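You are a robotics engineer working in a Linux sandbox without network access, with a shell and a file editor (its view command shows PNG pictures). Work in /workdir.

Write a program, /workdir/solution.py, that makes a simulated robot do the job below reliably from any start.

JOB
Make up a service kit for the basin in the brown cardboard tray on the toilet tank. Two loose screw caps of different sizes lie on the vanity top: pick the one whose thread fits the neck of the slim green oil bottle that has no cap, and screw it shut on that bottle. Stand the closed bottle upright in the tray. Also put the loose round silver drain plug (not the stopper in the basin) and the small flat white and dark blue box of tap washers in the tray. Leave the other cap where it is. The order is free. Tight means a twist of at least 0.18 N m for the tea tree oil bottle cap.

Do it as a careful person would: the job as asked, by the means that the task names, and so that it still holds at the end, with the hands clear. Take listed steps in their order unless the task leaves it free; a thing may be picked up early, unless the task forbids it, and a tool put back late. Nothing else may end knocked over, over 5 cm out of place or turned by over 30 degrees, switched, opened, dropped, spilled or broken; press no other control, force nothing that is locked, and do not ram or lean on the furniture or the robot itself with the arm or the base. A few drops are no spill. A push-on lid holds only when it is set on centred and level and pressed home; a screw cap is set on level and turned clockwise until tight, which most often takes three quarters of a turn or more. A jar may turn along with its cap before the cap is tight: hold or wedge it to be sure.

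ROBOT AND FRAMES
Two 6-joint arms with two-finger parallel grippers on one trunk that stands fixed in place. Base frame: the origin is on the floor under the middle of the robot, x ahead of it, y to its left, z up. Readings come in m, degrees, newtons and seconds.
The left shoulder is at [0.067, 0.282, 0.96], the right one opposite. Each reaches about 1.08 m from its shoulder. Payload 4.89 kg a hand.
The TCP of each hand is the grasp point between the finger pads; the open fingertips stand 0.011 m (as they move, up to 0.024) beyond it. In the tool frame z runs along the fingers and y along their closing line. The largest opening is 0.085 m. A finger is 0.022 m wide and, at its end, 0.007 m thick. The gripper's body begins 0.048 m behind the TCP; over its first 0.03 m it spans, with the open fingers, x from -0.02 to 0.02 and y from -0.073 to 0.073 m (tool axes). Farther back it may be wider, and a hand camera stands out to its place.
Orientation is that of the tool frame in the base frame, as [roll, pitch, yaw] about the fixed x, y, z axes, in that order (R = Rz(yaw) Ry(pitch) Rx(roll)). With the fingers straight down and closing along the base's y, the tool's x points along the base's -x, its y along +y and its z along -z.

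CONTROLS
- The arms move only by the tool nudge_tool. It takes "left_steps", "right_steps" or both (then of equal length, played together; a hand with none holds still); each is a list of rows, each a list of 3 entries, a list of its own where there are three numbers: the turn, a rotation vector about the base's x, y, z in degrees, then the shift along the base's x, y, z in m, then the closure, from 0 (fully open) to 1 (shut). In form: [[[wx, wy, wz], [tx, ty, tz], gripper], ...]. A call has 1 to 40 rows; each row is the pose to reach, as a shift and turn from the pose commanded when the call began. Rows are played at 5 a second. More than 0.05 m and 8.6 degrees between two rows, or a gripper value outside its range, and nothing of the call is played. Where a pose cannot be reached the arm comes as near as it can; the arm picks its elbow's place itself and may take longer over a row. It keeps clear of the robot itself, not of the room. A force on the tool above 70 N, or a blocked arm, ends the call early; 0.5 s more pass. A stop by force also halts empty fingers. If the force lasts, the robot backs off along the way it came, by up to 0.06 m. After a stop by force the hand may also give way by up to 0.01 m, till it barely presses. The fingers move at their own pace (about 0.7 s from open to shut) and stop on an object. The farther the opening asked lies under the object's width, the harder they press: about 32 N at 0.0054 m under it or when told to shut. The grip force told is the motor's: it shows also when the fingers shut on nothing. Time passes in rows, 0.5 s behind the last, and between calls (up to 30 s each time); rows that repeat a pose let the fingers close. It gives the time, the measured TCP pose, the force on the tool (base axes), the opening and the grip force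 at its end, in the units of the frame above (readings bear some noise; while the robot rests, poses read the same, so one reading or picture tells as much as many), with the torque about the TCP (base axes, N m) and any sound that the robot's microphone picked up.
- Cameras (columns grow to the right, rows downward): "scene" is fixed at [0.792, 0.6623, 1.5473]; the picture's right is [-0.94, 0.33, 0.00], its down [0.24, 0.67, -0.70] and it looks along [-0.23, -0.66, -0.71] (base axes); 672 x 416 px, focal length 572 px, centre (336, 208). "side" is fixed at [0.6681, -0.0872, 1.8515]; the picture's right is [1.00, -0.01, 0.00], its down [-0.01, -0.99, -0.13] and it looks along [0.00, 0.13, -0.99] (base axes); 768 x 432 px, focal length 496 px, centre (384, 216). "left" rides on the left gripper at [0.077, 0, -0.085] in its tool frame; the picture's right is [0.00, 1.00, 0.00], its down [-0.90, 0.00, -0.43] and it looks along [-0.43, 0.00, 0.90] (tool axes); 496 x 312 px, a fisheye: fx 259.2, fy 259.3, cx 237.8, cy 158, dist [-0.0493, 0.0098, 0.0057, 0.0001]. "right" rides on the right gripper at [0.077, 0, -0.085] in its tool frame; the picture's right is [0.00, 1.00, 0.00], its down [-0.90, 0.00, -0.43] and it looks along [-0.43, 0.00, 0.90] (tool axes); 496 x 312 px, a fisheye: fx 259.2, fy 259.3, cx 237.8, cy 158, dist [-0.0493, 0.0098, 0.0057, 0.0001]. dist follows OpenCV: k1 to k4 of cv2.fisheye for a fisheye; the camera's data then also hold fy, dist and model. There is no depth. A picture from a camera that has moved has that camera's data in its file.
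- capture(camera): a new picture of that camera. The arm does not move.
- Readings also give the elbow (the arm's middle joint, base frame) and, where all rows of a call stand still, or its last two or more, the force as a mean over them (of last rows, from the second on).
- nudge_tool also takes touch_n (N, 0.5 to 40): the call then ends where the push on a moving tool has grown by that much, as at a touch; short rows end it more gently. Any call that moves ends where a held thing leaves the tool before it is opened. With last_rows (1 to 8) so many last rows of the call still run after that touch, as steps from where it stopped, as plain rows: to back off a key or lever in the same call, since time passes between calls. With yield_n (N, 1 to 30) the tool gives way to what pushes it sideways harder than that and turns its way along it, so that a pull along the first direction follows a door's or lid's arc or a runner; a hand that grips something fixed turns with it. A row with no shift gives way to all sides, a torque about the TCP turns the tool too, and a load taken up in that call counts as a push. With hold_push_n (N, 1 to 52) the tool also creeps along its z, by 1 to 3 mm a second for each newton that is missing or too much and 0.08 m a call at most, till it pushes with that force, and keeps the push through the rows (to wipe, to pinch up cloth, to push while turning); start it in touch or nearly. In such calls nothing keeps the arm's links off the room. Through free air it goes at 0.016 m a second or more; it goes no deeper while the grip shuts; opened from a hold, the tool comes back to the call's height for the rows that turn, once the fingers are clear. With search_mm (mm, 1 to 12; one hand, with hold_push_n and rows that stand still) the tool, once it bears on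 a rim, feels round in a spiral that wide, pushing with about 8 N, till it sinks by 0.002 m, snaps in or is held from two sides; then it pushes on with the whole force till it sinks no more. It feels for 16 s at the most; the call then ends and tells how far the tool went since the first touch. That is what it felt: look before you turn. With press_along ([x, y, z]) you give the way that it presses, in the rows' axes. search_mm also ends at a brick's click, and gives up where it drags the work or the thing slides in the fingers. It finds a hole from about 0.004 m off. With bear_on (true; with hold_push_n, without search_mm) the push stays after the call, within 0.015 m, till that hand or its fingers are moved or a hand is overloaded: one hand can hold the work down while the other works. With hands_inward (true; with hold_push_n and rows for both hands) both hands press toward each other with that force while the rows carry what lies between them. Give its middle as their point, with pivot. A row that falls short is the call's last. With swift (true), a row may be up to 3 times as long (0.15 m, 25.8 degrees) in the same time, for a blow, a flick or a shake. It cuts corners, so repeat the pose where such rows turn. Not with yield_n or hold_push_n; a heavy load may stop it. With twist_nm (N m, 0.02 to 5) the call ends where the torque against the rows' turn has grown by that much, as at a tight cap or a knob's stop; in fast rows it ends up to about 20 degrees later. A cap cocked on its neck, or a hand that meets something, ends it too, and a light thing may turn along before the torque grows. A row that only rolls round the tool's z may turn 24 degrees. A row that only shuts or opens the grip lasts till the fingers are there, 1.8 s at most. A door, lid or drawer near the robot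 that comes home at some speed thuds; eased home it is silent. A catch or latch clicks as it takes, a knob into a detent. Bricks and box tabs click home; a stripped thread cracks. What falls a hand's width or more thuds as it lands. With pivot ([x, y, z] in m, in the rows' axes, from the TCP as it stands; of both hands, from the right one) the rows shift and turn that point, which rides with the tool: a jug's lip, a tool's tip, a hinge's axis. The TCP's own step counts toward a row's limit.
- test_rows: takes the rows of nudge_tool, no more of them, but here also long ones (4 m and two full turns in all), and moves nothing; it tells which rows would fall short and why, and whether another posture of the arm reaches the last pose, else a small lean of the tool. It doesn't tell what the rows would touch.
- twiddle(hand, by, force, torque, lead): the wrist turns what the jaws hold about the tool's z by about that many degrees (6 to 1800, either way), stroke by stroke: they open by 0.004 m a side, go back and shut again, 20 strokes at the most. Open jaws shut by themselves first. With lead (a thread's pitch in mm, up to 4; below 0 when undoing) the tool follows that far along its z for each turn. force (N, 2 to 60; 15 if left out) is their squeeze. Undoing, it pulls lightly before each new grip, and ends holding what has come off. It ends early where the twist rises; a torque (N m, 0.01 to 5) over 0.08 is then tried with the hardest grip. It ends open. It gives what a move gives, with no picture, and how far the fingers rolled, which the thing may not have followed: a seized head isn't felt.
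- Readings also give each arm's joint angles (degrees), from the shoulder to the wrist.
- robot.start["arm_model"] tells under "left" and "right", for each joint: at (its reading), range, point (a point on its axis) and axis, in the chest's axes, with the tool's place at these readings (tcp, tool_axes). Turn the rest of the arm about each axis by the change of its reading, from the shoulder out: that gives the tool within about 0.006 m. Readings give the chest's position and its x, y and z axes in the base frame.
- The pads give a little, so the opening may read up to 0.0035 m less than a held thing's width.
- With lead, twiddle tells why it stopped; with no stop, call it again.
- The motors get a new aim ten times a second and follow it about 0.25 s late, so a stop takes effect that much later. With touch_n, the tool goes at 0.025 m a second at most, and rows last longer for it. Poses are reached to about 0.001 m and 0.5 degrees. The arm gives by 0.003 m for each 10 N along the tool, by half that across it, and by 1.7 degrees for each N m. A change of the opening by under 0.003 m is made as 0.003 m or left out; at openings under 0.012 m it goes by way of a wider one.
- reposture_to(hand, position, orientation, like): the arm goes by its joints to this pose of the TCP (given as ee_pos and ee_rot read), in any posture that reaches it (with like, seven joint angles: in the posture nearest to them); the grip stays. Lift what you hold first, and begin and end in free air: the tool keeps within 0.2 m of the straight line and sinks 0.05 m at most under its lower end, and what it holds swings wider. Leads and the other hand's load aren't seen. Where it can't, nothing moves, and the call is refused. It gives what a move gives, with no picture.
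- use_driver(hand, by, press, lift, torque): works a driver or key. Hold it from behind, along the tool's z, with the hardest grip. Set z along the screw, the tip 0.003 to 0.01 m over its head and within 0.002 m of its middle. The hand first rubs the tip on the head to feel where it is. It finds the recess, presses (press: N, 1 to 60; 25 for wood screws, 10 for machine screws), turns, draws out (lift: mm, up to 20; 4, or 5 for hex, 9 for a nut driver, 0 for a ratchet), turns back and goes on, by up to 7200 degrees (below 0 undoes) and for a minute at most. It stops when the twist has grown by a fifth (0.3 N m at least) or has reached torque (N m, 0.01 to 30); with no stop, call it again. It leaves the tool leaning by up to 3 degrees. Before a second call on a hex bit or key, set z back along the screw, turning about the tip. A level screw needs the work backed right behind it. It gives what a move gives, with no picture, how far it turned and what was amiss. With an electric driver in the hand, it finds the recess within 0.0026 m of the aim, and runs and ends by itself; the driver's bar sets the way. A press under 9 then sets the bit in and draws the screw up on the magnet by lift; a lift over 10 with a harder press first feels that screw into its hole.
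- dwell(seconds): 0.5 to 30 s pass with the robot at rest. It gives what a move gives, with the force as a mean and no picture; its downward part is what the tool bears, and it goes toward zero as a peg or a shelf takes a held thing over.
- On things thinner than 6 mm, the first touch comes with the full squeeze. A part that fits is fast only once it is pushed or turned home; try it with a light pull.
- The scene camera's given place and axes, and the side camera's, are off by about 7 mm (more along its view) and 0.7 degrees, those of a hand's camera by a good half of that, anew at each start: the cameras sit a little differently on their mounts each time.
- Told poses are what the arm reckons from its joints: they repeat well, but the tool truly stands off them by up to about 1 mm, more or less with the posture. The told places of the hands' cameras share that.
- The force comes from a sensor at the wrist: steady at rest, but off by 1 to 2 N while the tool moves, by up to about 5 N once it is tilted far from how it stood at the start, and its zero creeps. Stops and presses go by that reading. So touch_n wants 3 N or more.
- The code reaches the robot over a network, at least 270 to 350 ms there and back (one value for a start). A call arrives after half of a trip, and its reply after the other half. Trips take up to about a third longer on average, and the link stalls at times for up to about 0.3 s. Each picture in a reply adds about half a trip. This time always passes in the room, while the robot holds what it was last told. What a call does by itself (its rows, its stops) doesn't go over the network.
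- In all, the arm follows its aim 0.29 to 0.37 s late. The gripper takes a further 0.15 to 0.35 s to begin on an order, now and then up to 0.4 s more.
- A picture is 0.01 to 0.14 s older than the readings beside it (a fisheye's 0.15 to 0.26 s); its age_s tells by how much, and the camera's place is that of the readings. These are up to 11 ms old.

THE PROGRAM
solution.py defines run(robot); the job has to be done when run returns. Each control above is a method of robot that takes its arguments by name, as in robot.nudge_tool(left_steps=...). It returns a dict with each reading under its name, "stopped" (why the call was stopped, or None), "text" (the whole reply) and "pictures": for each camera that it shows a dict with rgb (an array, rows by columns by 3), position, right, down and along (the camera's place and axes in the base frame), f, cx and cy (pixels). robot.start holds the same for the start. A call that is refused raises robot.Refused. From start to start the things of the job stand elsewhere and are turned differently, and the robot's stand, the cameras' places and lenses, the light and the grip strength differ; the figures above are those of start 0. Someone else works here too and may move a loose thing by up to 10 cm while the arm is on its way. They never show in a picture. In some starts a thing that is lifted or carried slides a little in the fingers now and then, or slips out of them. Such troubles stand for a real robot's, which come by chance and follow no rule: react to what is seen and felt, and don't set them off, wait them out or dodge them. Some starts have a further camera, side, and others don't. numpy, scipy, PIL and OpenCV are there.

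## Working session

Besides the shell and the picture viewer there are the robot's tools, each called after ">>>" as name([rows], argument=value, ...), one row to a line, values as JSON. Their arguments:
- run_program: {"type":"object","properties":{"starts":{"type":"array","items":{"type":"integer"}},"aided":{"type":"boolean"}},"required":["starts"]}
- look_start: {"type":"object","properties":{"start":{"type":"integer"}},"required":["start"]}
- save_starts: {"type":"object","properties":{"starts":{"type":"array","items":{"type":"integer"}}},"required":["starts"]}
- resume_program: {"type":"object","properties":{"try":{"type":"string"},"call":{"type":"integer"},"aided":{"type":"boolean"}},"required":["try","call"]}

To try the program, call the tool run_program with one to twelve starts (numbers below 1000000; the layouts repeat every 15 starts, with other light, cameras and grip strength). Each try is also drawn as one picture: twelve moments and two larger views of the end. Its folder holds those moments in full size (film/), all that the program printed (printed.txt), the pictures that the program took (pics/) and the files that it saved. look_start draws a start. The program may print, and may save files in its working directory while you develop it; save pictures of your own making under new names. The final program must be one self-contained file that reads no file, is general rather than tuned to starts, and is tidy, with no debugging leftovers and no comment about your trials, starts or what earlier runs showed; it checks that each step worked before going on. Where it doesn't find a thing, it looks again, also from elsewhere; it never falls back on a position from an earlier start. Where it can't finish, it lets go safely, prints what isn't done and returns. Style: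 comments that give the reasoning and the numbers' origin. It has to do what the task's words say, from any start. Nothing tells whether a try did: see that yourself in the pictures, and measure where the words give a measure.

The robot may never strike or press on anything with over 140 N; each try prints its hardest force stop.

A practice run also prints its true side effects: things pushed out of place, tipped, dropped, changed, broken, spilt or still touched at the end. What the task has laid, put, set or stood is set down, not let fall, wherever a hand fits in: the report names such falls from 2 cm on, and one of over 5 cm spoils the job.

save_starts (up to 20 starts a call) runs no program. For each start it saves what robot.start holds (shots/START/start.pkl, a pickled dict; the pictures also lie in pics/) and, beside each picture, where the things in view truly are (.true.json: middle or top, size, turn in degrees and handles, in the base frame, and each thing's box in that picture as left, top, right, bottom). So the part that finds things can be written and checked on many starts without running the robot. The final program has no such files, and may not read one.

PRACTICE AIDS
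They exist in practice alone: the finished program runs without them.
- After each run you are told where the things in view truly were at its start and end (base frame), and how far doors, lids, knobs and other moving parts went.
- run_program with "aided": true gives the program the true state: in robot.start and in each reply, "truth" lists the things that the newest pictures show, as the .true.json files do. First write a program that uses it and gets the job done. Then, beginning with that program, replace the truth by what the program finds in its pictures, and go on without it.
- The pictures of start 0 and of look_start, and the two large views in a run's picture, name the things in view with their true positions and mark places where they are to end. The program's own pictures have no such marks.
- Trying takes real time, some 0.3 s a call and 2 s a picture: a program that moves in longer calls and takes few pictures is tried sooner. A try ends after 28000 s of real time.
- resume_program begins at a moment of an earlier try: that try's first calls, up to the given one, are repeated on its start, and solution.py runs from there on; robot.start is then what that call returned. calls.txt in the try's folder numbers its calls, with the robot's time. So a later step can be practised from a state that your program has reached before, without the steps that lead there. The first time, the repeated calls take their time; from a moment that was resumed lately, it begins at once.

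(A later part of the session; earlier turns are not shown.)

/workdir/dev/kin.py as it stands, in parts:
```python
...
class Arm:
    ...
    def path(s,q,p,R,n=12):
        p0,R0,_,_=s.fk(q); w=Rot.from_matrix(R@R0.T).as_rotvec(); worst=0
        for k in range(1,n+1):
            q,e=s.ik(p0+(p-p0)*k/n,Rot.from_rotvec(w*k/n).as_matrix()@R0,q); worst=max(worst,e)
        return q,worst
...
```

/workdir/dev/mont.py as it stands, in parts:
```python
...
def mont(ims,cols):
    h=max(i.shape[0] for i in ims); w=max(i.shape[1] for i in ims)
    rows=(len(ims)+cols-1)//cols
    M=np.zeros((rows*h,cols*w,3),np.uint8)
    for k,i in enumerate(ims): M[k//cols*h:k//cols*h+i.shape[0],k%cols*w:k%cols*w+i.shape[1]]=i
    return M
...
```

View /workdir/dev/v.png

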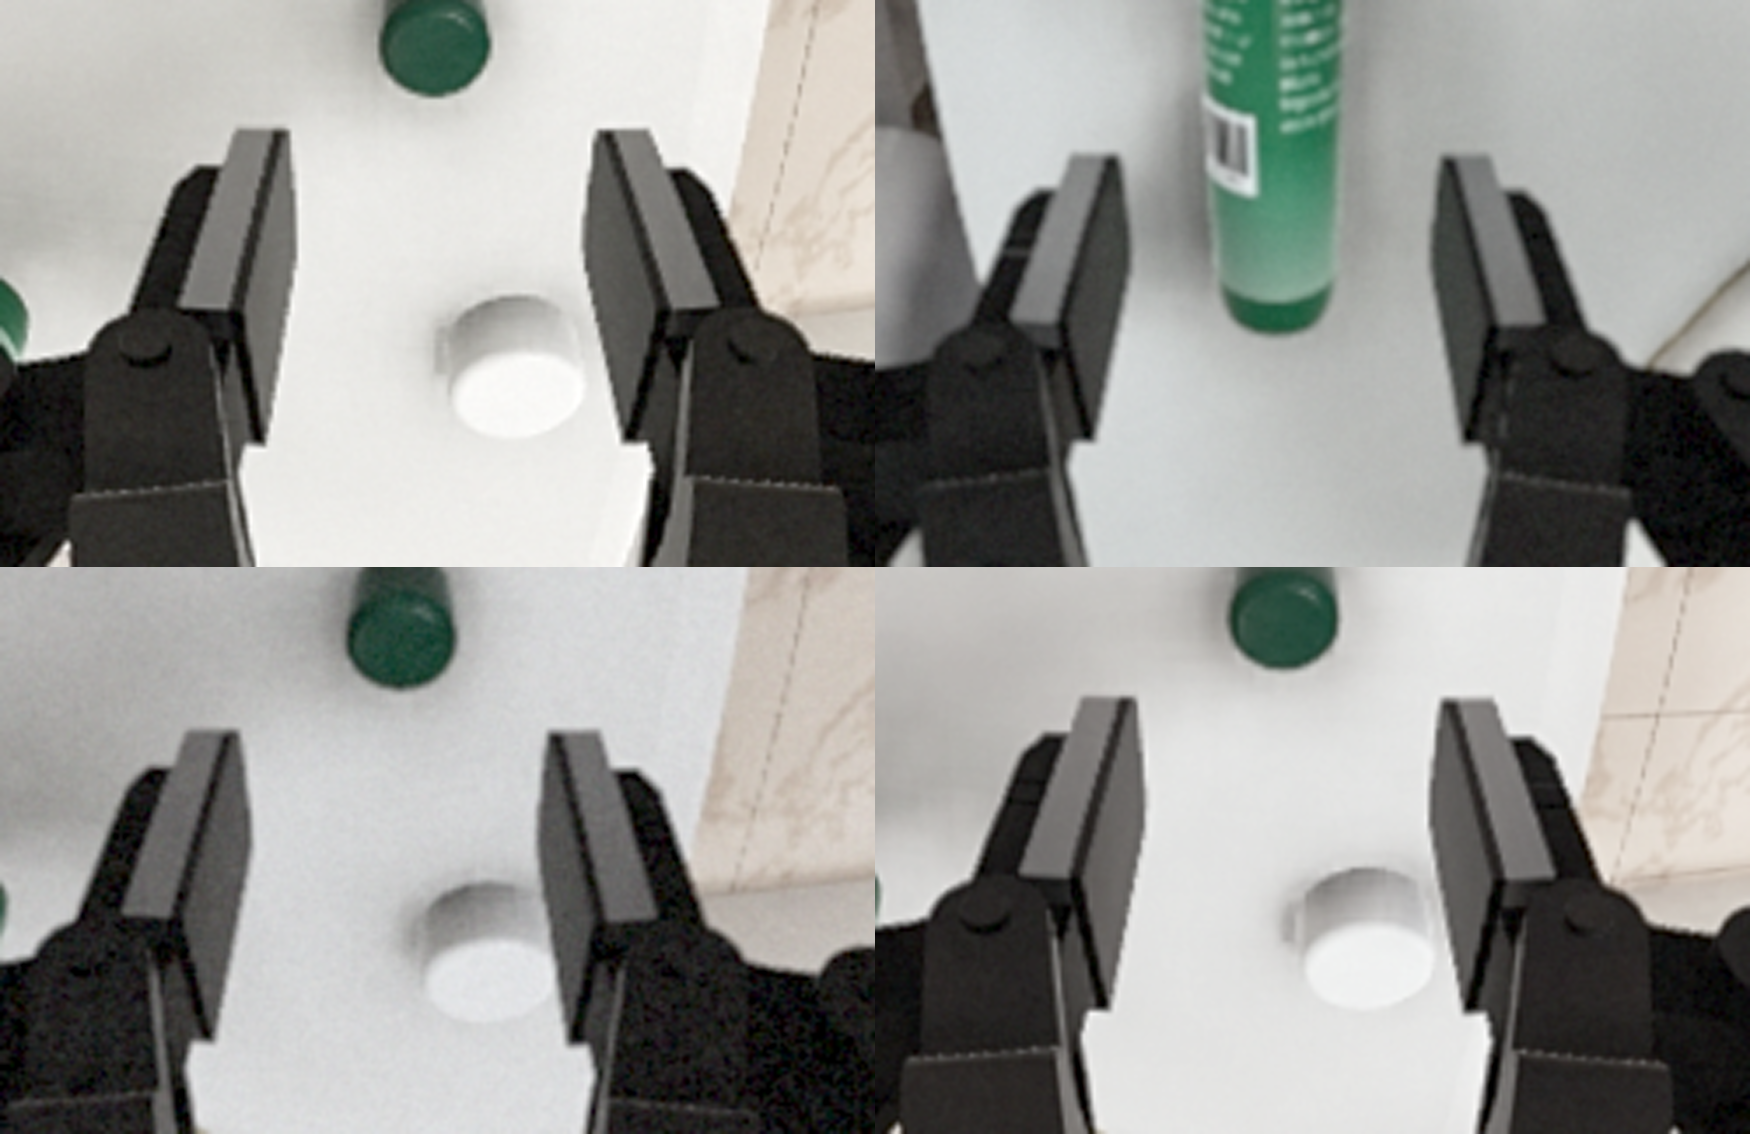

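```bash
cd /workdir; cat > dev/core.py <<'E'
import numpy as np
import cv2
from scipy import ndimage
from scipy.spatial.transform import Rotation

X, Y, Z = np.eye(3)
DOWN = np.diag([-1.0, 1.0, -1.0])

def turn(axis, degrees):
    return Rotation.from_rotvec(np.radians(degrees) * np.asarray(axis, float)).as_matrix()

def unit(v):
    return v / np.linalg.norm(v, axis=-1, keepdims=True)

class View:
    def __init__(self, picture, tool=np.eye(3), mount=np.zeros(6)):
        self.rgb = picture['rgb'].astype(np.float32)
        self.eye = np.array(picture['position']) + tool @ mount[:3]
        told = np.array([picture['right'], picture['down'], picture['along']], float)
        self.axes = told @ Rotation.from_rotvec(tool @ mount[3:]).as_matrix().T
        self.focal = np.array([picture['f'], picture['fy']])
        self.centre = np.array([picture['cx'], picture['cy']])
        self.dist = np.array(picture['dist'])

    def pixels(self, points):
        q = (points - self.eye) @ self.axes.T
        r = np.maximum(np.hypot(q[..., 0], q[..., 1]), 1e-9)
        t = np.arctan2(r, q[..., 2])
        bent = t * np.polyval([*self.dist[::-1], 1.0], t * t)
        return self.centre + self.focal * q[..., :2] * (bent / r)[..., None]

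    def rays(self, pixels):
        p = (np.asarray(pixels, float) - self.centre) / self.focal
        bent = np.maximum(np.linalg.norm(p, axis=-1), 1e-9)
        t = bent
        for _ in range(8):
            t = bent / np.polyval([*self.dist[::-1], 1.0], t * t)
        q = np.concatenate([p * (np.sin(t) / bent)[..., None], np.cos(t)[..., None]], -1)
        return q @ self.axes

    def on_level(self, pixels, z):
        d = self.rays(pixels)
        return self.eye + d * ((z - self.eye[2]) / np.minimum(d[..., 2], -1e-3))[..., None]

def sample(image, pixels, outside=np.nan):
    return ndimage.map_coordinates(image, [pixels[..., 1], pixels[..., 0]], order=1, cval=outside)

def outline(view, points):
    """Index pairs of the silhouette of a convex body, inside on the right in the picture."""
    q = (points - view.eye) @ view.axes.T
    hull = cv2.convexHull((1000 * q[:, :2] / np.maximum(q[:, 2:], 0.01)).astype(np.float32), returnPoints=False)[:, 0]
    return np.stack([hull, np.roll(hull, -1)], 1)

def fit_edges(view, image, model, edges, guess, spread, reaches=(8, 5, 3, 2, 2), least=3.0, signed=True, dbg=None):
    x = np.array(guess, float); spread = np.array(spread, float)
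    for reach in reaches:
        P = model(x); E = edges(P); uv = view.pixels(P)
        length = np.linalg.norm(uv[E[:, 1]] - uv[E[:, 0]], axis=1)
        ends = np.cumsum(length); at = np.arange(0.75, ends[-1], 1.5)
        k = np.searchsorted(ends, at); t = (1 - (ends[k] - at) / length[k])[:, None]
        def seen(x, t=t):
            P = model(x)
            return view.pixels(P[E[k, 0]] * (1 - t) + P[E[k, 1]] * t)
        p = seen(x)
        along = unit(seen(x, t + 0.01) - p)
        inward = np.stack([-along[:, 1], along[:, 0]], 1)
        steps = np.arange(-reach, reach + 0.1, 0.25)
        line = p[:, None] + steps[:, None] * inward[:, None]
        rise = sum(sample(image, line + 0.75 * inward[:, None] + s * along[:, None]) - sample(image, line - 0.75 * inward[:, None] + s * along[:, None]) for s in (-1, 0, 1)) / 3
        rise = np.nan_to_num(rise if signed else np.abs(rise))
        best = np.argmax(rise * (1 - 0.3 * (steps / reach) ** 2), 1)
        peak = rise[np.arange(len(p)), best]
        near = np.abs(steps - steps[best, None]) < 1.1
        mass = np.maximum(rise - 0.6 * peak[:, None], 0) * near + 1e-9
        miss = (mass * steps).sum(1) / mass.sum(1)
        found = peak > least
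        J = np.stack([((seen(x + 0.01 * d) - p) * inward).sum(1) / 0.01 for d in np.diag(spread)], 1)
        dx = np.zeros(len(x))
        for _ in range(6):
            w = found / (1 + ((miss - J @ dx) / (0.3 * reach)) ** 2) ** (1 if _ < 2 else 2)
            dx = np.linalg.solve((J.T * w) @ J + np.eye(len(x)), (J.T * w) @ miss - (x - guess) / spread)
        x = x + dx * spread
    good = found & (np.abs(miss - J @ dx) < 1.0)
    if dbg is not None: dbg.update(p=p, q=p + miss[:, None] * inward, good=good, res=miss - J @ dx, peak=peak)
    return x, good.mean()
E
cat > dev/data.py <<'E'
import pickle,glob,numpy as np,cv2
from scipy.spatial.transform import Rotation as Rot
np.set_printoptions(precision=2,suppress=True,linewidth=170)
NAMES={'tea tree oil bottle':'bot','tea tree oil bottle cap':'cap','plug':'plug','tap washer box':'box','bulb tray':'tray','mouthwash bottle cap':'wcap'}
RUNS=sorted(glob.glob('/workdir/runs/00[67]_*'))
def load(r):
    out=[]
    for tag,c,p,t,rd in pickle.load(open(r+'/log.pkl','rb')):
        T={NAMES[x['name']]:x for x in (t or []) if x['name'] in NAMES}
        out.append(dict(tag=tag,cam=c,pic=p,T=T,p=np.array(rd[c+'_ee_pos']),R=Rot.from_euler('xyz',rd[c+'_ee_rot'],degrees=True).as_matrix(),w=rd[c+'_gripper_width'],rd=rd,run=r.split('/')[-1]))
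    return out
def draw(rgb,d,sc=3,roi=None,txt=''):
    im=cv2.resize(np.clip(255*(rgb[:,:,::-1]/255.)**0.7,0,255).astype(np.uint8),None,fx=sc,fy=sc,interpolation=cv2.INTER_CUBIC)
    for p,q,g in zip(d['p'],d['q'],d['good']):
        cv2.circle(im,tuple(np.round((p+.5)*sc-.5).astype(int).tolist()),1,(0,255,255) if g else (0,0,255),-1)
    if roi:
        c=np.clip(d['p'].mean(0),roi,[496-roi,312-roi]).astype(int); im=im[(c[1]-roi)*sc:(c[1]+roi)*sc,(c[0]-roi)*sc:(c[0]+roi)*sc].copy()
    cv2.putText(im,txt,(3,14),0,0.5,(255,0,255),1)
    return im
E
cat > dev/t_cal.py <<'E'
import sys; sys.path.insert(0,'/workdir/dev')
from core import *; from data import *; from mont import mont
def fingers(w,tip=0.023,hx=0.011,th=0.0075,ln=0.0375):
    P=[];E=[]
    for s in (1,-1):
        v=[(hx,w/2+th,tip-0.007),(hx,w/2+th,tip),(hx,w/2,tip),(-hx,w/2,tip),(-hx,w/2,tip-ln),(-hx,w/2+0.003,tip-ln)]
        n=len(P); P+=[(a,s*b,c) for a,b,c in v]; E+=[(n+i,n+i+1)[::-s] for i in range(5)]
    return np.array(P),np.array(E)
def calib(e,rot=0.005,dbg=None,**k):
    v=View(e['pic']); P,E=fingers(e['w'],**k); eye=e['R'].T@(v.eye-e['p'])
    def model(m): return e['p']+(eye+(P-eye-m[:3])@Rotation.from_rotvec(m[3:]).as_matrix())@e['R'].T
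    dark=-v.rgb.mean(2)
    # coarse
    uv=v.pixels(model(np.zeros(6)))
    return fit_edges(v,dark,model,lambda P:E,np.zeros(6),[.003]*3+[rot]*3,reaches=(14,10,6,3,2,2),least=15,dbg=dbg)
if __name__=='__main__':
    ims=[]
    for r in RUNS:
        for e in load(r):
            if e['tag'] in('cap','cap2','bot','bot2') and 0.035<e['w']<0.05:
                d={}; m,q=calib(e,dbg=d); print(e['run'],e['tag'],e['cam'],e['w'],m[:3]*1000,np.degrees(m[3:]),round(q,2),d['res'][d['good']].std().round(2))
                if e['tag']=='cap': ims.append(draw(e['pic']['rgb'],d,3,70))
    cv2.imwrite('/workdir/dev/v.png',mont(ims[:8],4))
    print(e['pic']['right'],e['pic']['position'],e['R'].T@(e['pic']['position']-e['p']))
E
python dev/t_cal.py
```

```text
006_start0 bot left 0.0451 [2.99 1.18 1.6 ] [-0.13  0.08 -0.05] 0.58 0.24
006_start0 bot2 left 0.0451 [2.53 1.46 1.77] [-0.06  0.08 -0.08] 0.57 0.21
006_start0 cap right 0.0403 [ 3.88 -2.48 -2.11] [-0.02  0.06  0.08] 0.69 0.38
006_start0 cap2 right 0.0403 [ 3.54 -2.45 -1.9 ] [0.01 0.05 0.06] 0.68 0.38
006_start10 bot left 0.0451 [2.13 1.95 5.35] [-0.1   0.15  0.06] 0.71 0.5
006_start10 bot2 left 0.0451 [3.22 1.89 3.77] [-0.02  0.12  0.01] 0.58 0.32
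006_start10 bot left 0.0448 [0.88 1.64 7.23] [-0.11  0.15  0.04] 0.56 0.13
006_start10 bot2 left 0.0448 [1.14 1.45 7.17] [-0.13  0.16  0.02] 0.57 0.17
006_start10 cap right 0.04 [-5.05  1.71 18.71] [-0.44  0.21  0.25] 0.63 0.4
006_start10 cap2 right 0.04 [-4.8   2.04 18.45] [-0.42  0.21  0.24] 0.63 0.43
006_start2 bot left 0.0448 [-0.89 -1.89  9.01] [-0.05  0.12  0.09] 0.55 0.28
006_start2 bot2 left 0.0448 [-2.28 -1.16  6.85] [0.05 0.06 0.01] 0.57 0.16
006_start2 bot left 0.0452 [-2.2  -0.84 11.15] [0.01 0.13 0.07] 0.6 0.19
006_start2 bot2 left 0.0452 [-2.26 -1.03 11.09] [0.02 0.12 0.06] 0.6 0.2
006_start2 bot left 0.0452 [-2.38 -0.93 11.58] [0.02 0.14 0.03] 0.6 0.23
006_start2 bot2 left 0.0452 [-2.57 -1.1  11.61] [0.   0.14 0.08] 0.6 0.22
006_start2 cap right 0.042 [1.99 3.51 7.69] [-0.15  0.11 -0.1 ] 0.63 0.23
006_start2 cap2 right 0.042 [2.01 3.54 7.7 ] [-0.14  0.11 -0.09] 0.63 0.23
006_start2 cap right 0.042 [2.17 3.58 7.48] [-0.21  0.11 -0.03] 0.72 0.23
006_start2 cap2 right 0.042 [2.17 3.58 7.48] [-0.21  0.1  -0.03] 0.72 0.23
006_start2 cap right 0.042 [2.1  3.13 7.31] [-0.21  0.11 -0.04] 0.64 0.22
006_start2 cap2 right 0.042 [2.22 3.18 7.29] [-0.2   0.11 -0.04] 0.64 0.21
006_start3 bot left 0.0451 [1.35 3.44 2.84] [-0.11  0.09 -0.19] 0.6 0.32
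006_start3 bot2 left 0.0451 [0.99 3.79 3.17] [-0.06  0.11 -0.25] 0.64 0.36
006_start3 cap right 0.0403 [ 3.28 -2.23  0.93] [0.17 0.1  0.  ] 0.7 0.36
006_start3 cap2 right 0.0403 [ 3.13 -2.28  0.98] [0.2  0.08 0.  ] 0.68 0.36
007_start1 bot left 0.0452 [2.01 4.72 5.5 ] [-0.15  0.12 -0.06] 0.65 0.39
007_start1 bot2 left 0.0452 [1.97 4.84 5.7 ] [-0.19  0.14  0.05] 0.66 0.41
007_start1 cap right 0.0403 [-1.4   2.16 11.87] [-0.11  0.19 -0.03] 0.68 0.37
007_start1 cap2 right 0.0403 [-0.53  2.77  9.79] [ 0.    0.15 -0.09] 0.57 0.35
007_start11 bot left 0.0451 [ 0.3  -0.23  3.92] [0.01 0.09 0.01] 0.6 0.24
007_start11 bot2 left 0.0451 [ 0.01 -0.11  3.82] [ 0.    0.09 -0.01] 0.6 0.26
007_start11 cap right 0.04 [-4.21 -3.34  8.09] [ 0.25  0.07 -0.03] 0.61 0.37
007_start11 cap2 right 0.04 [-4.35 -3.23  7.85] [ 0.26  0.06 -0.09] 0.56 0.27
007_start13 bot left 0.0451 [2.16 1.43 6.14] [ 0.04  0.14 -0.06] 0.57 0.21
007_start13 bot2 left 0.0451 [1.68 1.37 5.71] [ 0.07  0.13 -0.08] 0.57 0.24
007_start13 cap right 0.0403 [-0.9  -2.58 -4.43] [ 0.03 -0.04  0.  ] 0.67 0.34
007_start13 cap2 right 0.0403 [-0.55 -2.86 -4.65] [ 0.05 -0.04  0.04] 0.68 0.33
007_start2 bot left 0.0448 [-0.65 -1.82  7.82] [-0.08  0.14  0.07] 0.52 0.36
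007_start2 bot2 left 0.0448 [ 0.07 -1.63  7.63] [ 0.04  0.12 -0.02] 0.46 0.21
007_start2 cap right 0.04 [ 1.76  3.63 11.04] [-0.22  0.21  0.02] 0.68 0.44
007_start2 cap2 right 0.04 [ 1.89  3.59 10.94] [-0.19  0.2  -0.02] 0.66 0.4
007_start4 bot left 0.0451 [-2.08 -0.64 10.12] [ 0.09  0.18 -0.03] 0.69 0.43
007_start4 bot2 left 0.0451 [-0.38 -0.2   7.81] [ 0.08  0.13 -0.01] 0.62 0.45
007_start4 cap right 0.0405 [4.59 0.13 0.4 ] [-0.01  0.12  0.01] 0.68 0.36
007_start4 cap2 right 0.0405 [ 4.46 -0.13  0.68] [ 0.03  0.1  -0.  ] 0.63 0.31
007_start5 bot left 0.0451 [0.01 1.26 4.09] [-0.16  0.12 -0.02] 0.69 0.38
007_start5 bot2 left 0.0451 [-0.02  1.26  4.13] [-0.18  0.11  0.02] 0.68 0.37
007_start5 cap right 0.0401 [ 2.23 -0.8   2.75] [-0.11  0.13 -0.02] 0.73 0.37
007_start5 cap2 right 0.0401 [ 2.37 -0.86  2.72] [-0.12  0.12  0.01] 0.71 0.37
007_start7 bot left 0.0452 [-2.96  0.48 11.28] [-0.02  0.15  0.02] 0.6 0.24
007_start7 bot2 left 0.0452 [-3.58  0.62 10.63] [0.   0.14 0.02] 0.61 0.25
007_start7 cap right 0.0401 [-3.31  2.55  0.15] [ 0.01  0.05 -0.1 ] 0.77 0.47
007_start7 cap2 right 0.0401 [-3.76  2.32  0.44] [-0.06  0.03 -0.08] 0.71 0.43
007_start8 bot left 0.0452 [-2.5   3.49  3.09] [-0.03  0.02 -0.1 ] 0.48 0.23
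007_start8 bot2 left 0.0452 [-2.59  3.39  3.29] [-0.02  0.02 -0.1 ] 0.48 0.23
007_start8 cap right 0.04 [-4.56  0.3   8.61] [-0.07  0.13  0.13] 0.69 0.33
007_start8 cap2 right 0.04 [-4.83  0.11  8.4 ] [-0.05  0.12  0.15] 0.69 0.34
[ 0.  1. -0.] [ 0.65 -0.2   1.05] [ 0.08  0.   -0.08]
```

View /workdir/dev/v.png

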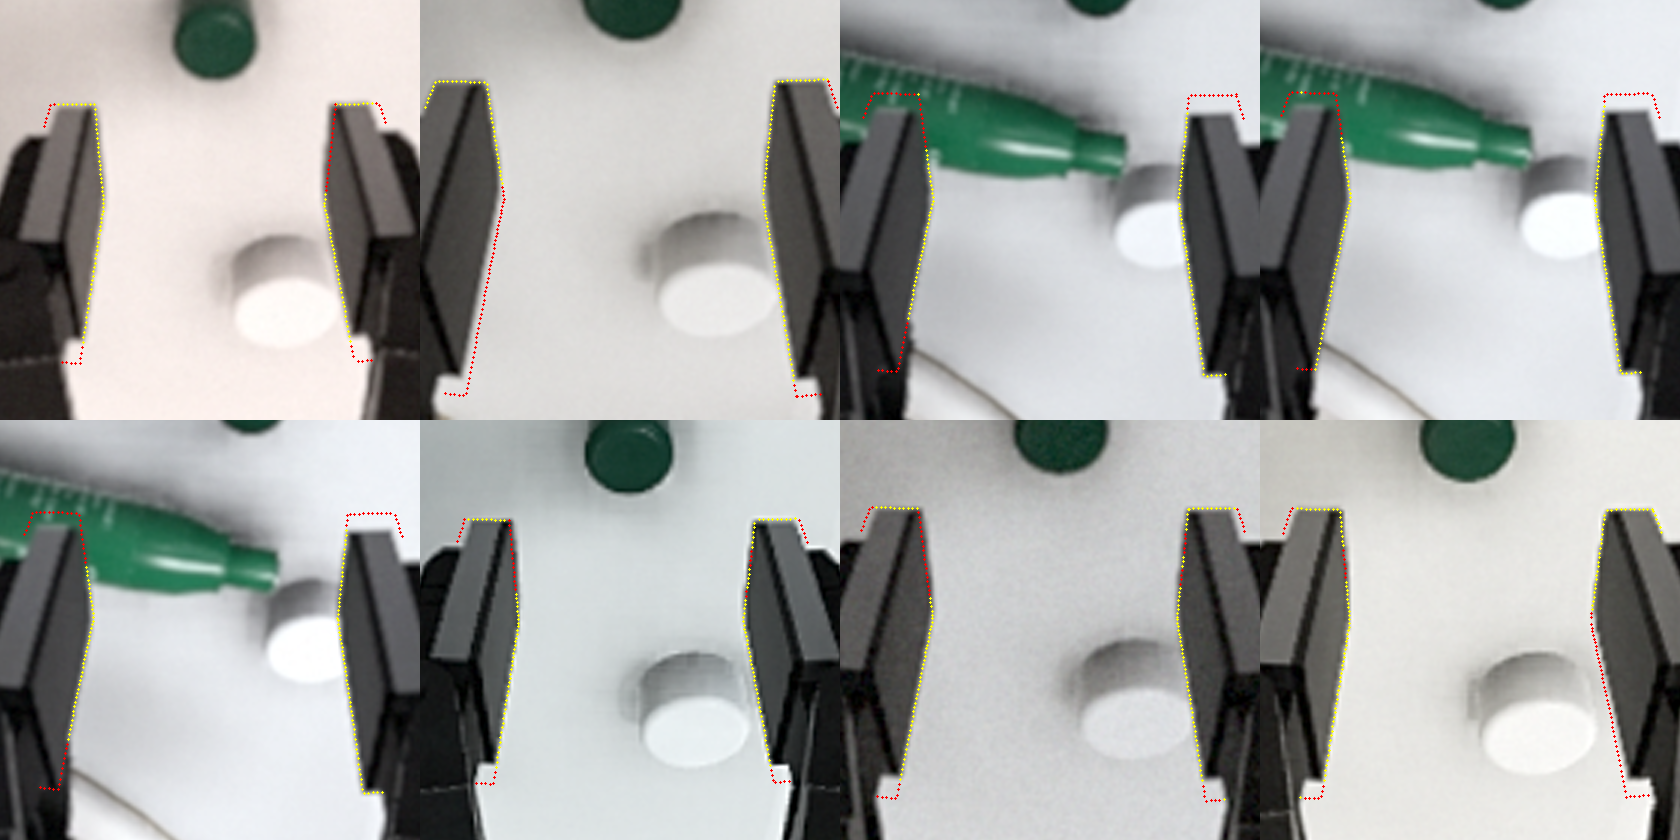

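```bash
cd /workdir; cat > dev/t_mount.py <<'E'
import sys; sys.path.insert(0,'/workdir/dev')
from core import *; from data import *; from mont import mont
from scipy.optimize import least_squares
A=np.linspace(0,2*np.pi,32,endpoint=False)
def lathe(profile): return np.array([(r*np.cos(a),r*np.sin(a),z) for z,r in profile for a in A])
CAP=lathe([(-0.01,0.01025),(0.0085,0.01025),(0.01,0.009)])
def green(v): return v.rgb[...,1]-np.maximum(v.rgb[...,0],v.rgb[...,2])
M={}
for r in RUNS:
    if '006_start2' in r: continue
    L=load(r)
    for cam in('left','right'):
        obs=[]
        for e in L:
            if e['cam']!=cam or 'cap' not in e['T'] or e['tag'] not in('survey','cal0','cal1','survey2','bot','bot2','botgrip','rsurvey','cap0','cap','cap2','boxlift','box2','box'): continue
            c=np.array(e['T']['cap']['centre'])
            if e['T']['cap']['tilt'] or abs(c[2]-0.79)>1e-4: continue
            v=View(e['pic']); u=v.pixels(c)
            if not(15<u[0]<480 and 15<u[1]<297): continue
            g=green(v)/(v.rgb[...,1]+20)>0.15
            g=ndimage.binary_opening(g,iterations=2); lab,n=ndimage.label(g)
            if not n: continue
            cm=np.array(ndimage.center_of_mass(g,lab,range(1,n+1)))[:,::-1]; k=np.argmin(np.linalg.norm(cm-u,axis=1))
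            if np.linalg.norm(cm[k]-u)>20: continue
            c0=v.on_level(cm[k],0.79); d={}
            x,q=fit_edges(v,-v.rgb[...,0],lambda x:CAP+x,lambda P:outline(v,P),c0,[.005]*3,reaches=(4,3,2,2),least=8,dbg=d)
            if q>0.8: obs.append((e,c,v.pixels(x),np.linalg.norm(x-v.eye)))
        def res(m): return np.r_[np.concatenate([View(e['pic'],e['R'],m).pixels(c)-u for e,c,u,_ in obs])/0.7,m[:3]/0.003,m[3:]/0.005]
        s=least_squares(res,np.zeros(6),x_scale=1e-3); m=s.x; M[e['run'],cam]=m
        sd=np.sqrt(np.diag(np.linalg.inv(s.jac.T@s.jac)))
        print(e['run'],cam,len(obs),m[:3]*1000,np.degrees(m[3:]),'rms',(0.7*s.fun[:-6].std()).round(2),'sd',sd[:3]*1000,'dist ratio',np.array([dd/np.linalg.norm(c-View(e['pic'],e['R'],m).eye) for e,c,u,dd in obs]))
pickle.dump(M,open('/workdir/dev/mounts.pkl','wb'))
E
python dev/t_mount.py
```

```text
006_start0 left 5 [ 2.58  0.15 -1.25] [-0.17  0.05 -0.02] rms 0.23 sd [1.1  0.8  1.89] dist ratio [1.06 1.06 1.08 1.08 1.08]
006_start0 right 2 [ 0.39 -2.17 -0.73] [0.04 0.04 0.02] rms 0.28 sd [1.58 0.81 2.49] dist ratio [1.11 1.12]
006_start10 left 7 [1.84 1.87 1.29] [-0.05  0.15  0.  ] rms 0.2 sd [0.88 0.84 1.74] dist ratio [1.04 1.04 1.02 1.05 1.05 1.05 1.05]
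006_start10 right 3 [-2.79  3.26 13.42] [ 0.14 -0.51  0.14] rms 0.69 sd [1.28 0.7  1.43] dist ratio [1.05 1.06 1.02]
006_start3 left 5 [ 2.06  3.9  -1.58] [-0.31  0.19 -0.02] rms 0.29 sd [1.09 0.85 1.9 ] dist ratio [1.06 1.06 1.06 1.07 1.06]
006_start3 right 3 [ 2.19 -1.88 -2.54] [ 0.23  0.13 -0.12] rms 0.41 sd [1.36 0.78 1.57] dist ratio [1.01 1.02 1.05]
007_start1 left 4 [2.98 4.17 1.17] [-0.25 -0.11 -0.21] rms 0.32 sd [0.83 0.78 1.61] dist ratio [1.06 1.06 1.06 1.06]
007_start1 right 4 [0.11 2.37 5.6 ] [-0.09 -0.3   0.01] rms 0.3 sd [1.3  0.71 1.48] dist ratio [1.04 1.04 1.04 1.03]
007_start11 left 6 [ 0.76 -0.22 -0.78] [ 0.12 -0.1  -0.06] rms 0.16 sd [0.77 0.57 1.39] dist ratio [1.01 1.04 1.01 1.05 1.05 1.05]
007_start11 right 4 [-3.14 -3.7   2.14] [ 0.17 -0.24  0.05] rms 0.19 sd [1.27 0.71 1.51] dist ratio [1.02 1.03 1.02 1.02]
007_start13 left 4 [2.48 1.82 1.3 ] [-0.08  0.1  -0.04] rms 0.22 sd [0.83 0.75 1.59] dist ratio [1.06 1.06 1.07 1.06]
007_start13 right 2 [-4.1  -2.08 -2.48] [ 0.03 -0.1   0.02] rms 0.17 sd [1.5  0.81 2.52] dist ratio [1.09 1.09]
007_start2 left 4 [-0.49 -0.66  3.7 ] [ 0.23 -0.16 -0.02] rms 0.38 sd [1.06 0.7  1.74] dist ratio [1.03 1.04 1.03 1.03]
007_start2 right 2 [4.53 4.   2.95] [-0.2   0.07 -0.08] rms 0.28 sd [1.63 0.9  2.56] dist ratio [1.04 1.04]
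007_start4 left 5 [-0.83 -0.19  4.64] [-0.02 -0.23 -0.03] rms 0.27 sd [0.79 0.64 1.47] dist ratio [1.02 1.04 1.03 1.04 1.04]
007_start4 right 3 [ 3.62  0.52 -2.69] [ 0.18  0.26 -0.11] rms 0.37 sd [1.33 0.92 1.68] dist ratio [1.01 1.02 1.03]
007_start5 left 5 [ 0.3   1.39 -0.94] [-0.37  0.1   0.01] rms 0.28 sd [0.83 0.73 1.52] dist ratio [1.01 1.04 1.01 1.05 1.04]
007_start5 right 4 [ 2.35 -0.98 -1.75] [-0.48 -0.1   0.01] rms 0.56 sd [1.33 0.74 1.55] dist ratio [1.01 1.02 1.04 1.04]
007_start7 left 6 [-1.44  1.48  5.72] [ 0.1  -0.17  0.01] rms 0.24 sd [0.73 0.63 1.28] dist ratio [1.03 1.05 1.03 1.04 1.04 1.03]
007_start7 right 3 [-4.23  2.29 -2.55] [-0.26 -0.2   0.06] rms 0.22 sd [1.29 0.9  1.8 ] dist ratio [1.01 1.02 1.05]
007_start8 left 3 [-4.98  3.46  1.16] [-0.12 -0.26 -0.06] rms 0.19 sd [1.08 0.9  2.25] dist ratio [1.02 1.05 1.05]
007_start8 right 5 [-4.36  0.61  5.77] [ 0.3  -0.12 -0.35] rms 0.35 sd [0.78 0.64 0.75] dist ratio [1.03 1.06 1.04 1.05 1.05]
```

```bash
cd /workdir; cat > dev/t_fing.py <<'E'
import sys; sys.path.insert(0,'/workdir/dev')
from core import *; from data import *; from mont import mont
from t_cal import fingers
M=pickle.load(open('/workdir/dev/mounts.pkl','rb'))
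res=[];ims=[]
for r in RUNS:
    for e in load(r):
        if (e['run'],e['cam']) in M and e['tag'] in('cap2','bot2') and 0.035<e['w']<0.05:
            v=View(e['pic'],e['R'],M[e['run'],e['cam']]); E=fingers(0.04)[1]
            def model(x): return e['p']+(fingers(e['w']+x[4],*x[:4])[0]+[x[5],x[6],0])@e['R'].T
            d={}; x,q=fit_edges(v,-v.rgb.mean(2),model,lambda P:E,[.0195,.011,.0065,.033,0,0,0],[.003,.001,.001,.003,.002,.002,.002],reaches=(8,6,3,2,2),least=15,dbg=d)
            print(e['run'],e['cam'],e['w'],x*1000,round(q,2),d['res'][d['good']].std().round(2)); res.append(x); ims.append(draw(e['pic']['rgb'],d,3,70))
print(np.median(res,0)*1000,np.std(res,0)*1000)
cv2.imwrite('/workdir/dev/v.png',mont(ims[:8],4))
E
python dev/t_fing.py
```

```text
006_start0 left 0.0451 [21.3   9.53  6.97 35.69 -0.98  0.56 -1.22] 1.0 0.17
006_start0 right 0.0403 [21.81  9.44  6.42 34.   -1.97 -0.15  0.1 ] 1.0 0.33
006_start10 left 0.0451 [19.94  9.82  7.16 36.3  -0.61  0.23  0.43] 1.0 0.23
006_start10 left 0.0448 [19.62  9.79  7.18 36.35 -0.33  0.21  0.31] 1.0 0.22
006_start10 right 0.04 [18.94  9.98  7.19 37.11  0.83  0.79  0.35] 1.0 0.33
006_start3 left 0.0451 [20.12 10.    6.82 35.83 -0.04  0.53  0.06] 0.98 0.36
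006_start3 right 0.0403 [19.96  9.83  7.02 35.75 -0.85  0.02  0.53] 1.0 0.23
007_start1 left 0.0452 [20.15  9.59  7.06 36.11 -0.44  0.28 -0.04] 1.0 0.2
007_start1 right 0.0403 [19.32  9.83  7.18 36.66 -0.05  0.31 -0.15] 1.0 0.18
007_start11 left 0.0451 [20.13  9.74  7.18 36.33 -0.54  0.38 -0.16] 1.0 0.22
007_start11 right 0.04 [18.83 10.03  7.26 36.97  0.44  0.49 -0.21] 1.0 0.25
007_start13 left 0.0451 [20.71  9.7   7.03 36.04 -0.5   0.59  0.63] 1.0 0.18
007_start13 right 0.0403 [21.64  9.47  6.73 34.44 -2.26 -0.16  0.65] 1.0 0.21
007_start2 left 0.0448 [18.74  9.78  7.31 36.87  0.13  0.17  0.63] 1.0 0.15
007_start2 right 0.04 [19.04  9.84  7.19 36.88  0.48  0.44  0.49] 1.0 0.23
007_start4 left 0.0451 [19.12  9.84  7.38 36.61 -0.08  0.25  0.28] 1.0 0.17
007_start4 right 0.0405 [20.53  9.68  7.03 35.81 -0.91  0.26  0.61] 1.0 0.19
007_start5 left 0.0451 [19.56 10.03  7.07 36.04 -0.33  0.18  0.39] 0.99 0.29
007_start5 right 0.0401 [19.32  9.85  7.1  36.45 -0.5  -0.01  0.35] 1.0 0.19
007_start7 left 0.0452 [20.42  9.84  7.32 36.64 -0.12  0.98  0.74] 1.0 0.2
007_start7 right 0.0401 [20.07  9.71  7.16 36.11 -0.86  0.16  0.07] 1.0 0.2
007_start8 left 0.0452 [18.79  9.68  7.34 36.4  -0.72 -0.51  0.3 ] 1.0 0.17
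007_start8 right 0.04 [20.57  9.76  7.2  36.29 -0.68  0.63  0.78] 1.0 0.2
[19.96  9.79  7.16 36.3  -0.5   0.26  0.35] [0.87 0.16 0.21 0.72 0.68 0.32 0.43]
```

```bash
cd /workdir; cat > dev/t_cal2.py <<'E'
import sys,time,itertools; sys.path.insert(0,'/workdir/dev')
from core import *; from data import *; from mont import mont
from t_cal import fingers
A=np.linspace(0,2*np.pi,32,endpoint=False)
def lathe(profile): return np.array([(r*np.cos(a),r*np.sin(a),z) for z,r in profile for a in A])
CAP=lathe([(-0.01,0.0098),(0.0085,0.0098),(0.01,0.0086)])
def calib(e,rot,dims,gap):
    v=View(e['pic']); P,E=fingers(e['w']+gap,*dims); eye=e['R'].T@(v.eye-e['p'])
    def model(m): return e['p']+(eye+(P-eye-m[:3])@Rotation.from_rotvec(m[3:]).as_matrix())@e['R'].T
    dark=-v.rgb.mean(2)
    return fit_edges(v,dark,model,lambda P:E,np.zeros(6),[.004]*3+[rot]*3,reaches=(20,14,10,6,3,2,2),least=15)
if __name__=='__main__':
  M=pickle.load(open('/workdir/dev/mounts.pkl','rb'))
  D={r:load(r) for r in RUNS if '006_start2' not in r}
  for rot in (1e-5,0.002,0.005):
    errs=[];MM={}
    for r,L in D.items():
        for cam in('left','right'):
            e=[e for e in L if e['cam']==cam and e['tag'] in('cap','bot')][0]
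            m,q=calib(e,rot,(.0197,.0098,.0072,.0365),-0.0003); MM[e['run'],cam]=m
            if rot==0.002: print(e['run'],cam,m[:3]*1000,np.degrees(m[3:]),round(q,2),'  cap-based',M[e['run'],cam][:3]*1000,np.degrees(M[e['run'],cam][3:]))
            for e in L:
                if e['cam']!=cam or e['tag'] not in('bot','bot2','cap','cap2'): continue
                c=np.array(e['T']['cap']['centre']); v=View(e['pic'],e['R'],m)
                x,q=fit_edges(v,-v.rgb[...,0],lambda x:CAP+[*x,0.79],lambda P:outline(v,P),c[:2],[.005]*2,reaches=(4,3,2,2),least=8)
                if q>0.7: errs.append(np.r_[cam=='left',1000*e['R'].T@np.r_[x-c[:2],0],q])
    errs=np.array(errs)
    for k in(0,1): a=errs[errs[:,0]==k]; print(rot,k,len(a),a.mean(0),a.std(0),np.abs(a).max(0))
    if rot==0.002: pickle.dump(MM,open('/workdir/dev/mounts2.pkl','wb'))
E
python dev/t_cal2.py
```

```text
1e-05 0 22 [ 0.   -0.18 -0.21  0.    0.98] [0.   0.5  0.27 0.   0.02] [0.   1.35 0.65 0.   1.  ]
1e-05 1 24 [ 1.   -0.06 -0.3   0.    0.88] [0.   0.55 0.34 0.   0.04] [1.   1.73 0.87 0.   0.93]
006_start0 left [ 3.86  1.44 -4.7 ] [-0.04  0.02  0.01] 1.0   cap-based [ 2.58  0.15 -1.25] [-0.17  0.05 -0.02]
006_start0 right [ 4.49 -2.49 -8.25] [-0.05  0.01  0.04] 0.98   cap-based [ 0.39 -2.17 -0.73] [0.04 0.04 0.02]
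006_start10 left [2.16 1.81 0.89] [-0.04 -0.    0.02] 1.0   cap-based [1.84 1.87 1.29] [-0.05  0.15  0.  ]
006_start10 right [-6.35  2.14 15.88] [-0.07  0.02  0.03] 0.99   cap-based [-2.79  3.26 13.42] [ 0.14 -0.51  0.14]
006_start3 left [ 1.94  3.93 -1.77] [-0.1   0.    0.05] 0.95   cap-based [ 2.06  3.9  -1.58] [-0.31  0.19 -0.02]
006_start3 right [ 3.62 -2.49 -4.2 ] [ 0.1  -0.   -0.06] 1.0   cap-based [ 2.19 -1.88 -2.54] [ 0.23  0.13 -0.12]
007_start1 left [ 2.83  4.92 -0.48] [ 0.01  0.02 -0.03] 1.0   cap-based [2.98 4.17 1.17] [-0.25 -0.11 -0.21]
007_start1 right [-0.86  2.27  6.73] [-0.02  0.01 -0.01] 1.0   cap-based [0.11 2.37 5.6 ] [-0.09 -0.3   0.01]
007_start11 left [ 0.92 -0.26 -1.84] [ 0.05 -0.   -0.03] 1.0   cap-based [ 0.76 -0.22 -0.78] [ 0.12 -0.1  -0.06]
007_start11 right [-5.22 -3.88  4.77] [ 0.07 -0.   -0.03] 1.0   cap-based [-3.14 -3.7   2.14] [ 0.17 -0.24  0.05]
007_start13 left [2.99 1.45 0.09] [ 0.02  0.02 -0.02] 1.0   cap-based [2.48 1.82 1.3 ] [-0.08  0.1  -0.04]
007_start13 right [ -0.68  -2.59 -10.1 ] [-0.   -0.02  0.  ] 1.0   cap-based [-4.1  -2.08 -2.48] [ 0.03 -0.1   0.02]
007_start2 left [-2.18 -1.6   5.42] [ 0.04  0.01 -0.01] 1.0   cap-based [-0.49 -0.66  3.7 ] [ 0.23 -0.16 -0.02]
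007_start2 right [2.48 3.78 5.83] [-0.04  0.02 -0.01] 0.98   cap-based [4.53 4.   2.95] [-0.2   0.07 -0.08]
007_start4 left [-1.63 -0.62  5.2 ] [-0.04 -0.    0.04] 1.0   cap-based [-0.83 -0.19  4.64] [-0.02 -0.23 -0.03]
007_start4 right [ 5.1   0.08 -4.94] [ 0.03  0.01 -0.03] 1.0   cap-based [ 3.62  0.52 -2.69] [ 0.18  0.26 -0.11]
007_start5 left [ 0.43  1.55 -1.14] [-0.12 -0.    0.07] 0.99   cap-based [ 0.3   1.39 -0.94] [-0.37  0.1   0.01]
007_start5 right [ 2.33 -0.57 -1.77] [-0.08 -0.01  0.03] 0.99   cap-based [ 2.35 -0.98 -1.75] [-0.48 -0.1   0.01]
007_start7 left [-2.35  0.48  5.81] [ 0.01 -0.    0.  ] 1.0   cap-based [-1.44  1.48  5.72] [ 0.1  -0.17  0.01]
007_start7 right [-3.51  2.66 -4.31] [-0.06 -0.03  0.02] 1.0   cap-based [-4.23  2.29 -2.55] [-0.26 -0.2   0.06]
007_start8 left [-4.15  3.53  0.74] [-0.02 -0.02 -0.02] 1.0   cap-based [-4.98  3.46  1.16] [-0.12 -0.26 -0.06]
007_start8 right [-4.24  0.14  4.05] [ 0.07 -0.01 -0.07] 1.0   cap-based [-4.36  0.61  5.77] [ 0.3  -0.12 -0.35]
0.002 0 22 [ 0.   -0.18 -0.21  0.    0.98] [0.   0.5  0.26 0.   0.02] [0.   1.36 0.6  0.   1.  ]
0.002 1 24 [ 1.   -0.05 -0.28  0.    0.88] [0.   0.53 0.31 0.   0.04] [1.   1.71 0.76 0.   0.93]
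0.005 0 22 [ 0.   -0.16 -0.19  0.    0.98] [0.   0.47 0.26 0.   0.03] [0.   1.31 0.58 0.   1.  ]
0.005 1 24 [ 1.   -0.   -0.21  0.    0.88] [0.   0.48 0.31 0.   0.03] [1.   1.57 0.86 0.   0.93]
```

```bash
cd /workdir; cat > dev/t_shape.py <<'E'
import sys; sys.path.insert(0,'/workdir/dev')
from core import *; from data import *; from mont import mont
M=pickle.load(open('/workdir/dev/mounts2.pkl','rb'))
def plan(v,z,c,half,res,yaw=0):
    a=np.arange(-half[0],half[0],res); b=np.arange(-half[1],half[1],res)
    g=np.stack(np.meshgrid(a,b,indexing='ij'),-1)@turn(Z,yaw)[:2,:2].T+c[:2]
    uv=v.pixels(np.concatenate([g,np.full(g.shape[:2]+(1,),z)],-1)).astype(np.float32)
    im=cv2.remap(v.rgb,uv[...,0],uv[...,1],cv2.INTER_CUBIC)
    im=np.clip(255*(np.clip(im,0,255)[...,::-1]/255)**0.7,0,255).astype(np.uint8).copy()
    for k in range(0,im.shape[0],int(round(0.01/res))): im[k,::4]=(0,0,255)
    for k in range(0,im.shape[1],int(round(0.01/res))): im[::4,k]=(0,0,255)
    return im
L=load('/workdir/runs/007_start11'); V=lambda e:View(e['pic'],e['R'],M[e['run'],e['cam']]); g=lambda t:[e for e in L if e['tag']==t][0]
ims=[]
e=g('bot2'); ims.append(plan(V(e),0.794,np.array(e['T']['bot']['centre']),(0.08,0.05),0.0002))
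e=g('plug2'); ims.append(plan(V(e),0.785,np.array(e['T']['plug']['centre']),(0.08,0.05),0.0002))
e=g('box'); ims.append(plan(V(e),0.805,np.array(e['T']['box']['centre']),(0.08,0.05),0.0002,e['T']['box']['yaw']))
cv2.imwrite('/workdir/dev/v.png',np.hstack(ims))
for t in('bot2',):
  prof=[]
  for r in RUNS[4:]:
    L=load(r); e=g(t); v=V(e); c=np.array(e['T']['bot']['centre']); 
    if e['T']['bot']['yaw']!=-90: continue
    row=[]
    for s in np.arange(-0.072,0.073,0.002):
        ys=np.arange(0.003,0.0175,0.0001); rr=[]
        for sg in(1,-1):
            P=np.stack([np.full(len(ys),c[0]-s),c[1]+sg*ys,np.full(len(ys),0.794)],1); val=sample(v.rgb[...,0],v.pixels(P)); gr=ndimage.gaussian_filter1d(val,3,order=1); rr.append(ys[np.argmax(gr)])
        row.append(np.mean(rr))
    prof.append(row)
  print([(int(round(s*1000+72.5)),round(float(r)*1000,1)) for s,r in zip(np.arange(-0.072,0.073,0.002),np.median(prof,0))])
E
python dev/t_shape.py
```

```text
[(0, 13.0), (3, 13.3), (5, 13.4), (7, 13.1), (9, 13.1), (11, 13.2), (13, 13.2), (15, 13.3), (17, 13.3), (19, 13.2), (21, 13.2), (23, 13.2), (25, 13.2), (27, 13.2), (29, 8.6), (31, 8.6), (33, 8.6), (35, 8.6), (37, 8.5), (39, 8.6), (41, 8.6), (43, 8.6), (45, 8.6), (47, 8.7), (49, 8.7), (51, 9.1), (53, 11.6), (55, 13.1), (57, 13.2), (59, 11.1), (61, 13.1), (63, 10.4), (65, 13.3), (67, 11.3), (69, 13.4), (71, 11.9), (73, 9.7), (75, 13.7), (77, 13.0), (79, 13.6), (81, 12.8), (83, 11.0), (85, 12.1), (87, 13.4), (89, 9.5), (91, 13.0), (93, 13.5), (95, 13.6), (97, 13.7), (99, 13.7), (101, 13.9), (103, 13.7), (105, 13.6), (107, 13.3), (109, 13.2), (111, 13.1), (113, 12.9), (115, 12.7), (117, 12.5), (119, 11.8), (121, 11.2), (123, 10.6), (125, 10.0), (127, 9.7), (129, 9.8), (131, 6.7), (133, 6.7), (135, 6.7), (137, 6.7), (139, 6.8), (141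, 6.8), (143, 6.8), (145, 6.8)]
```

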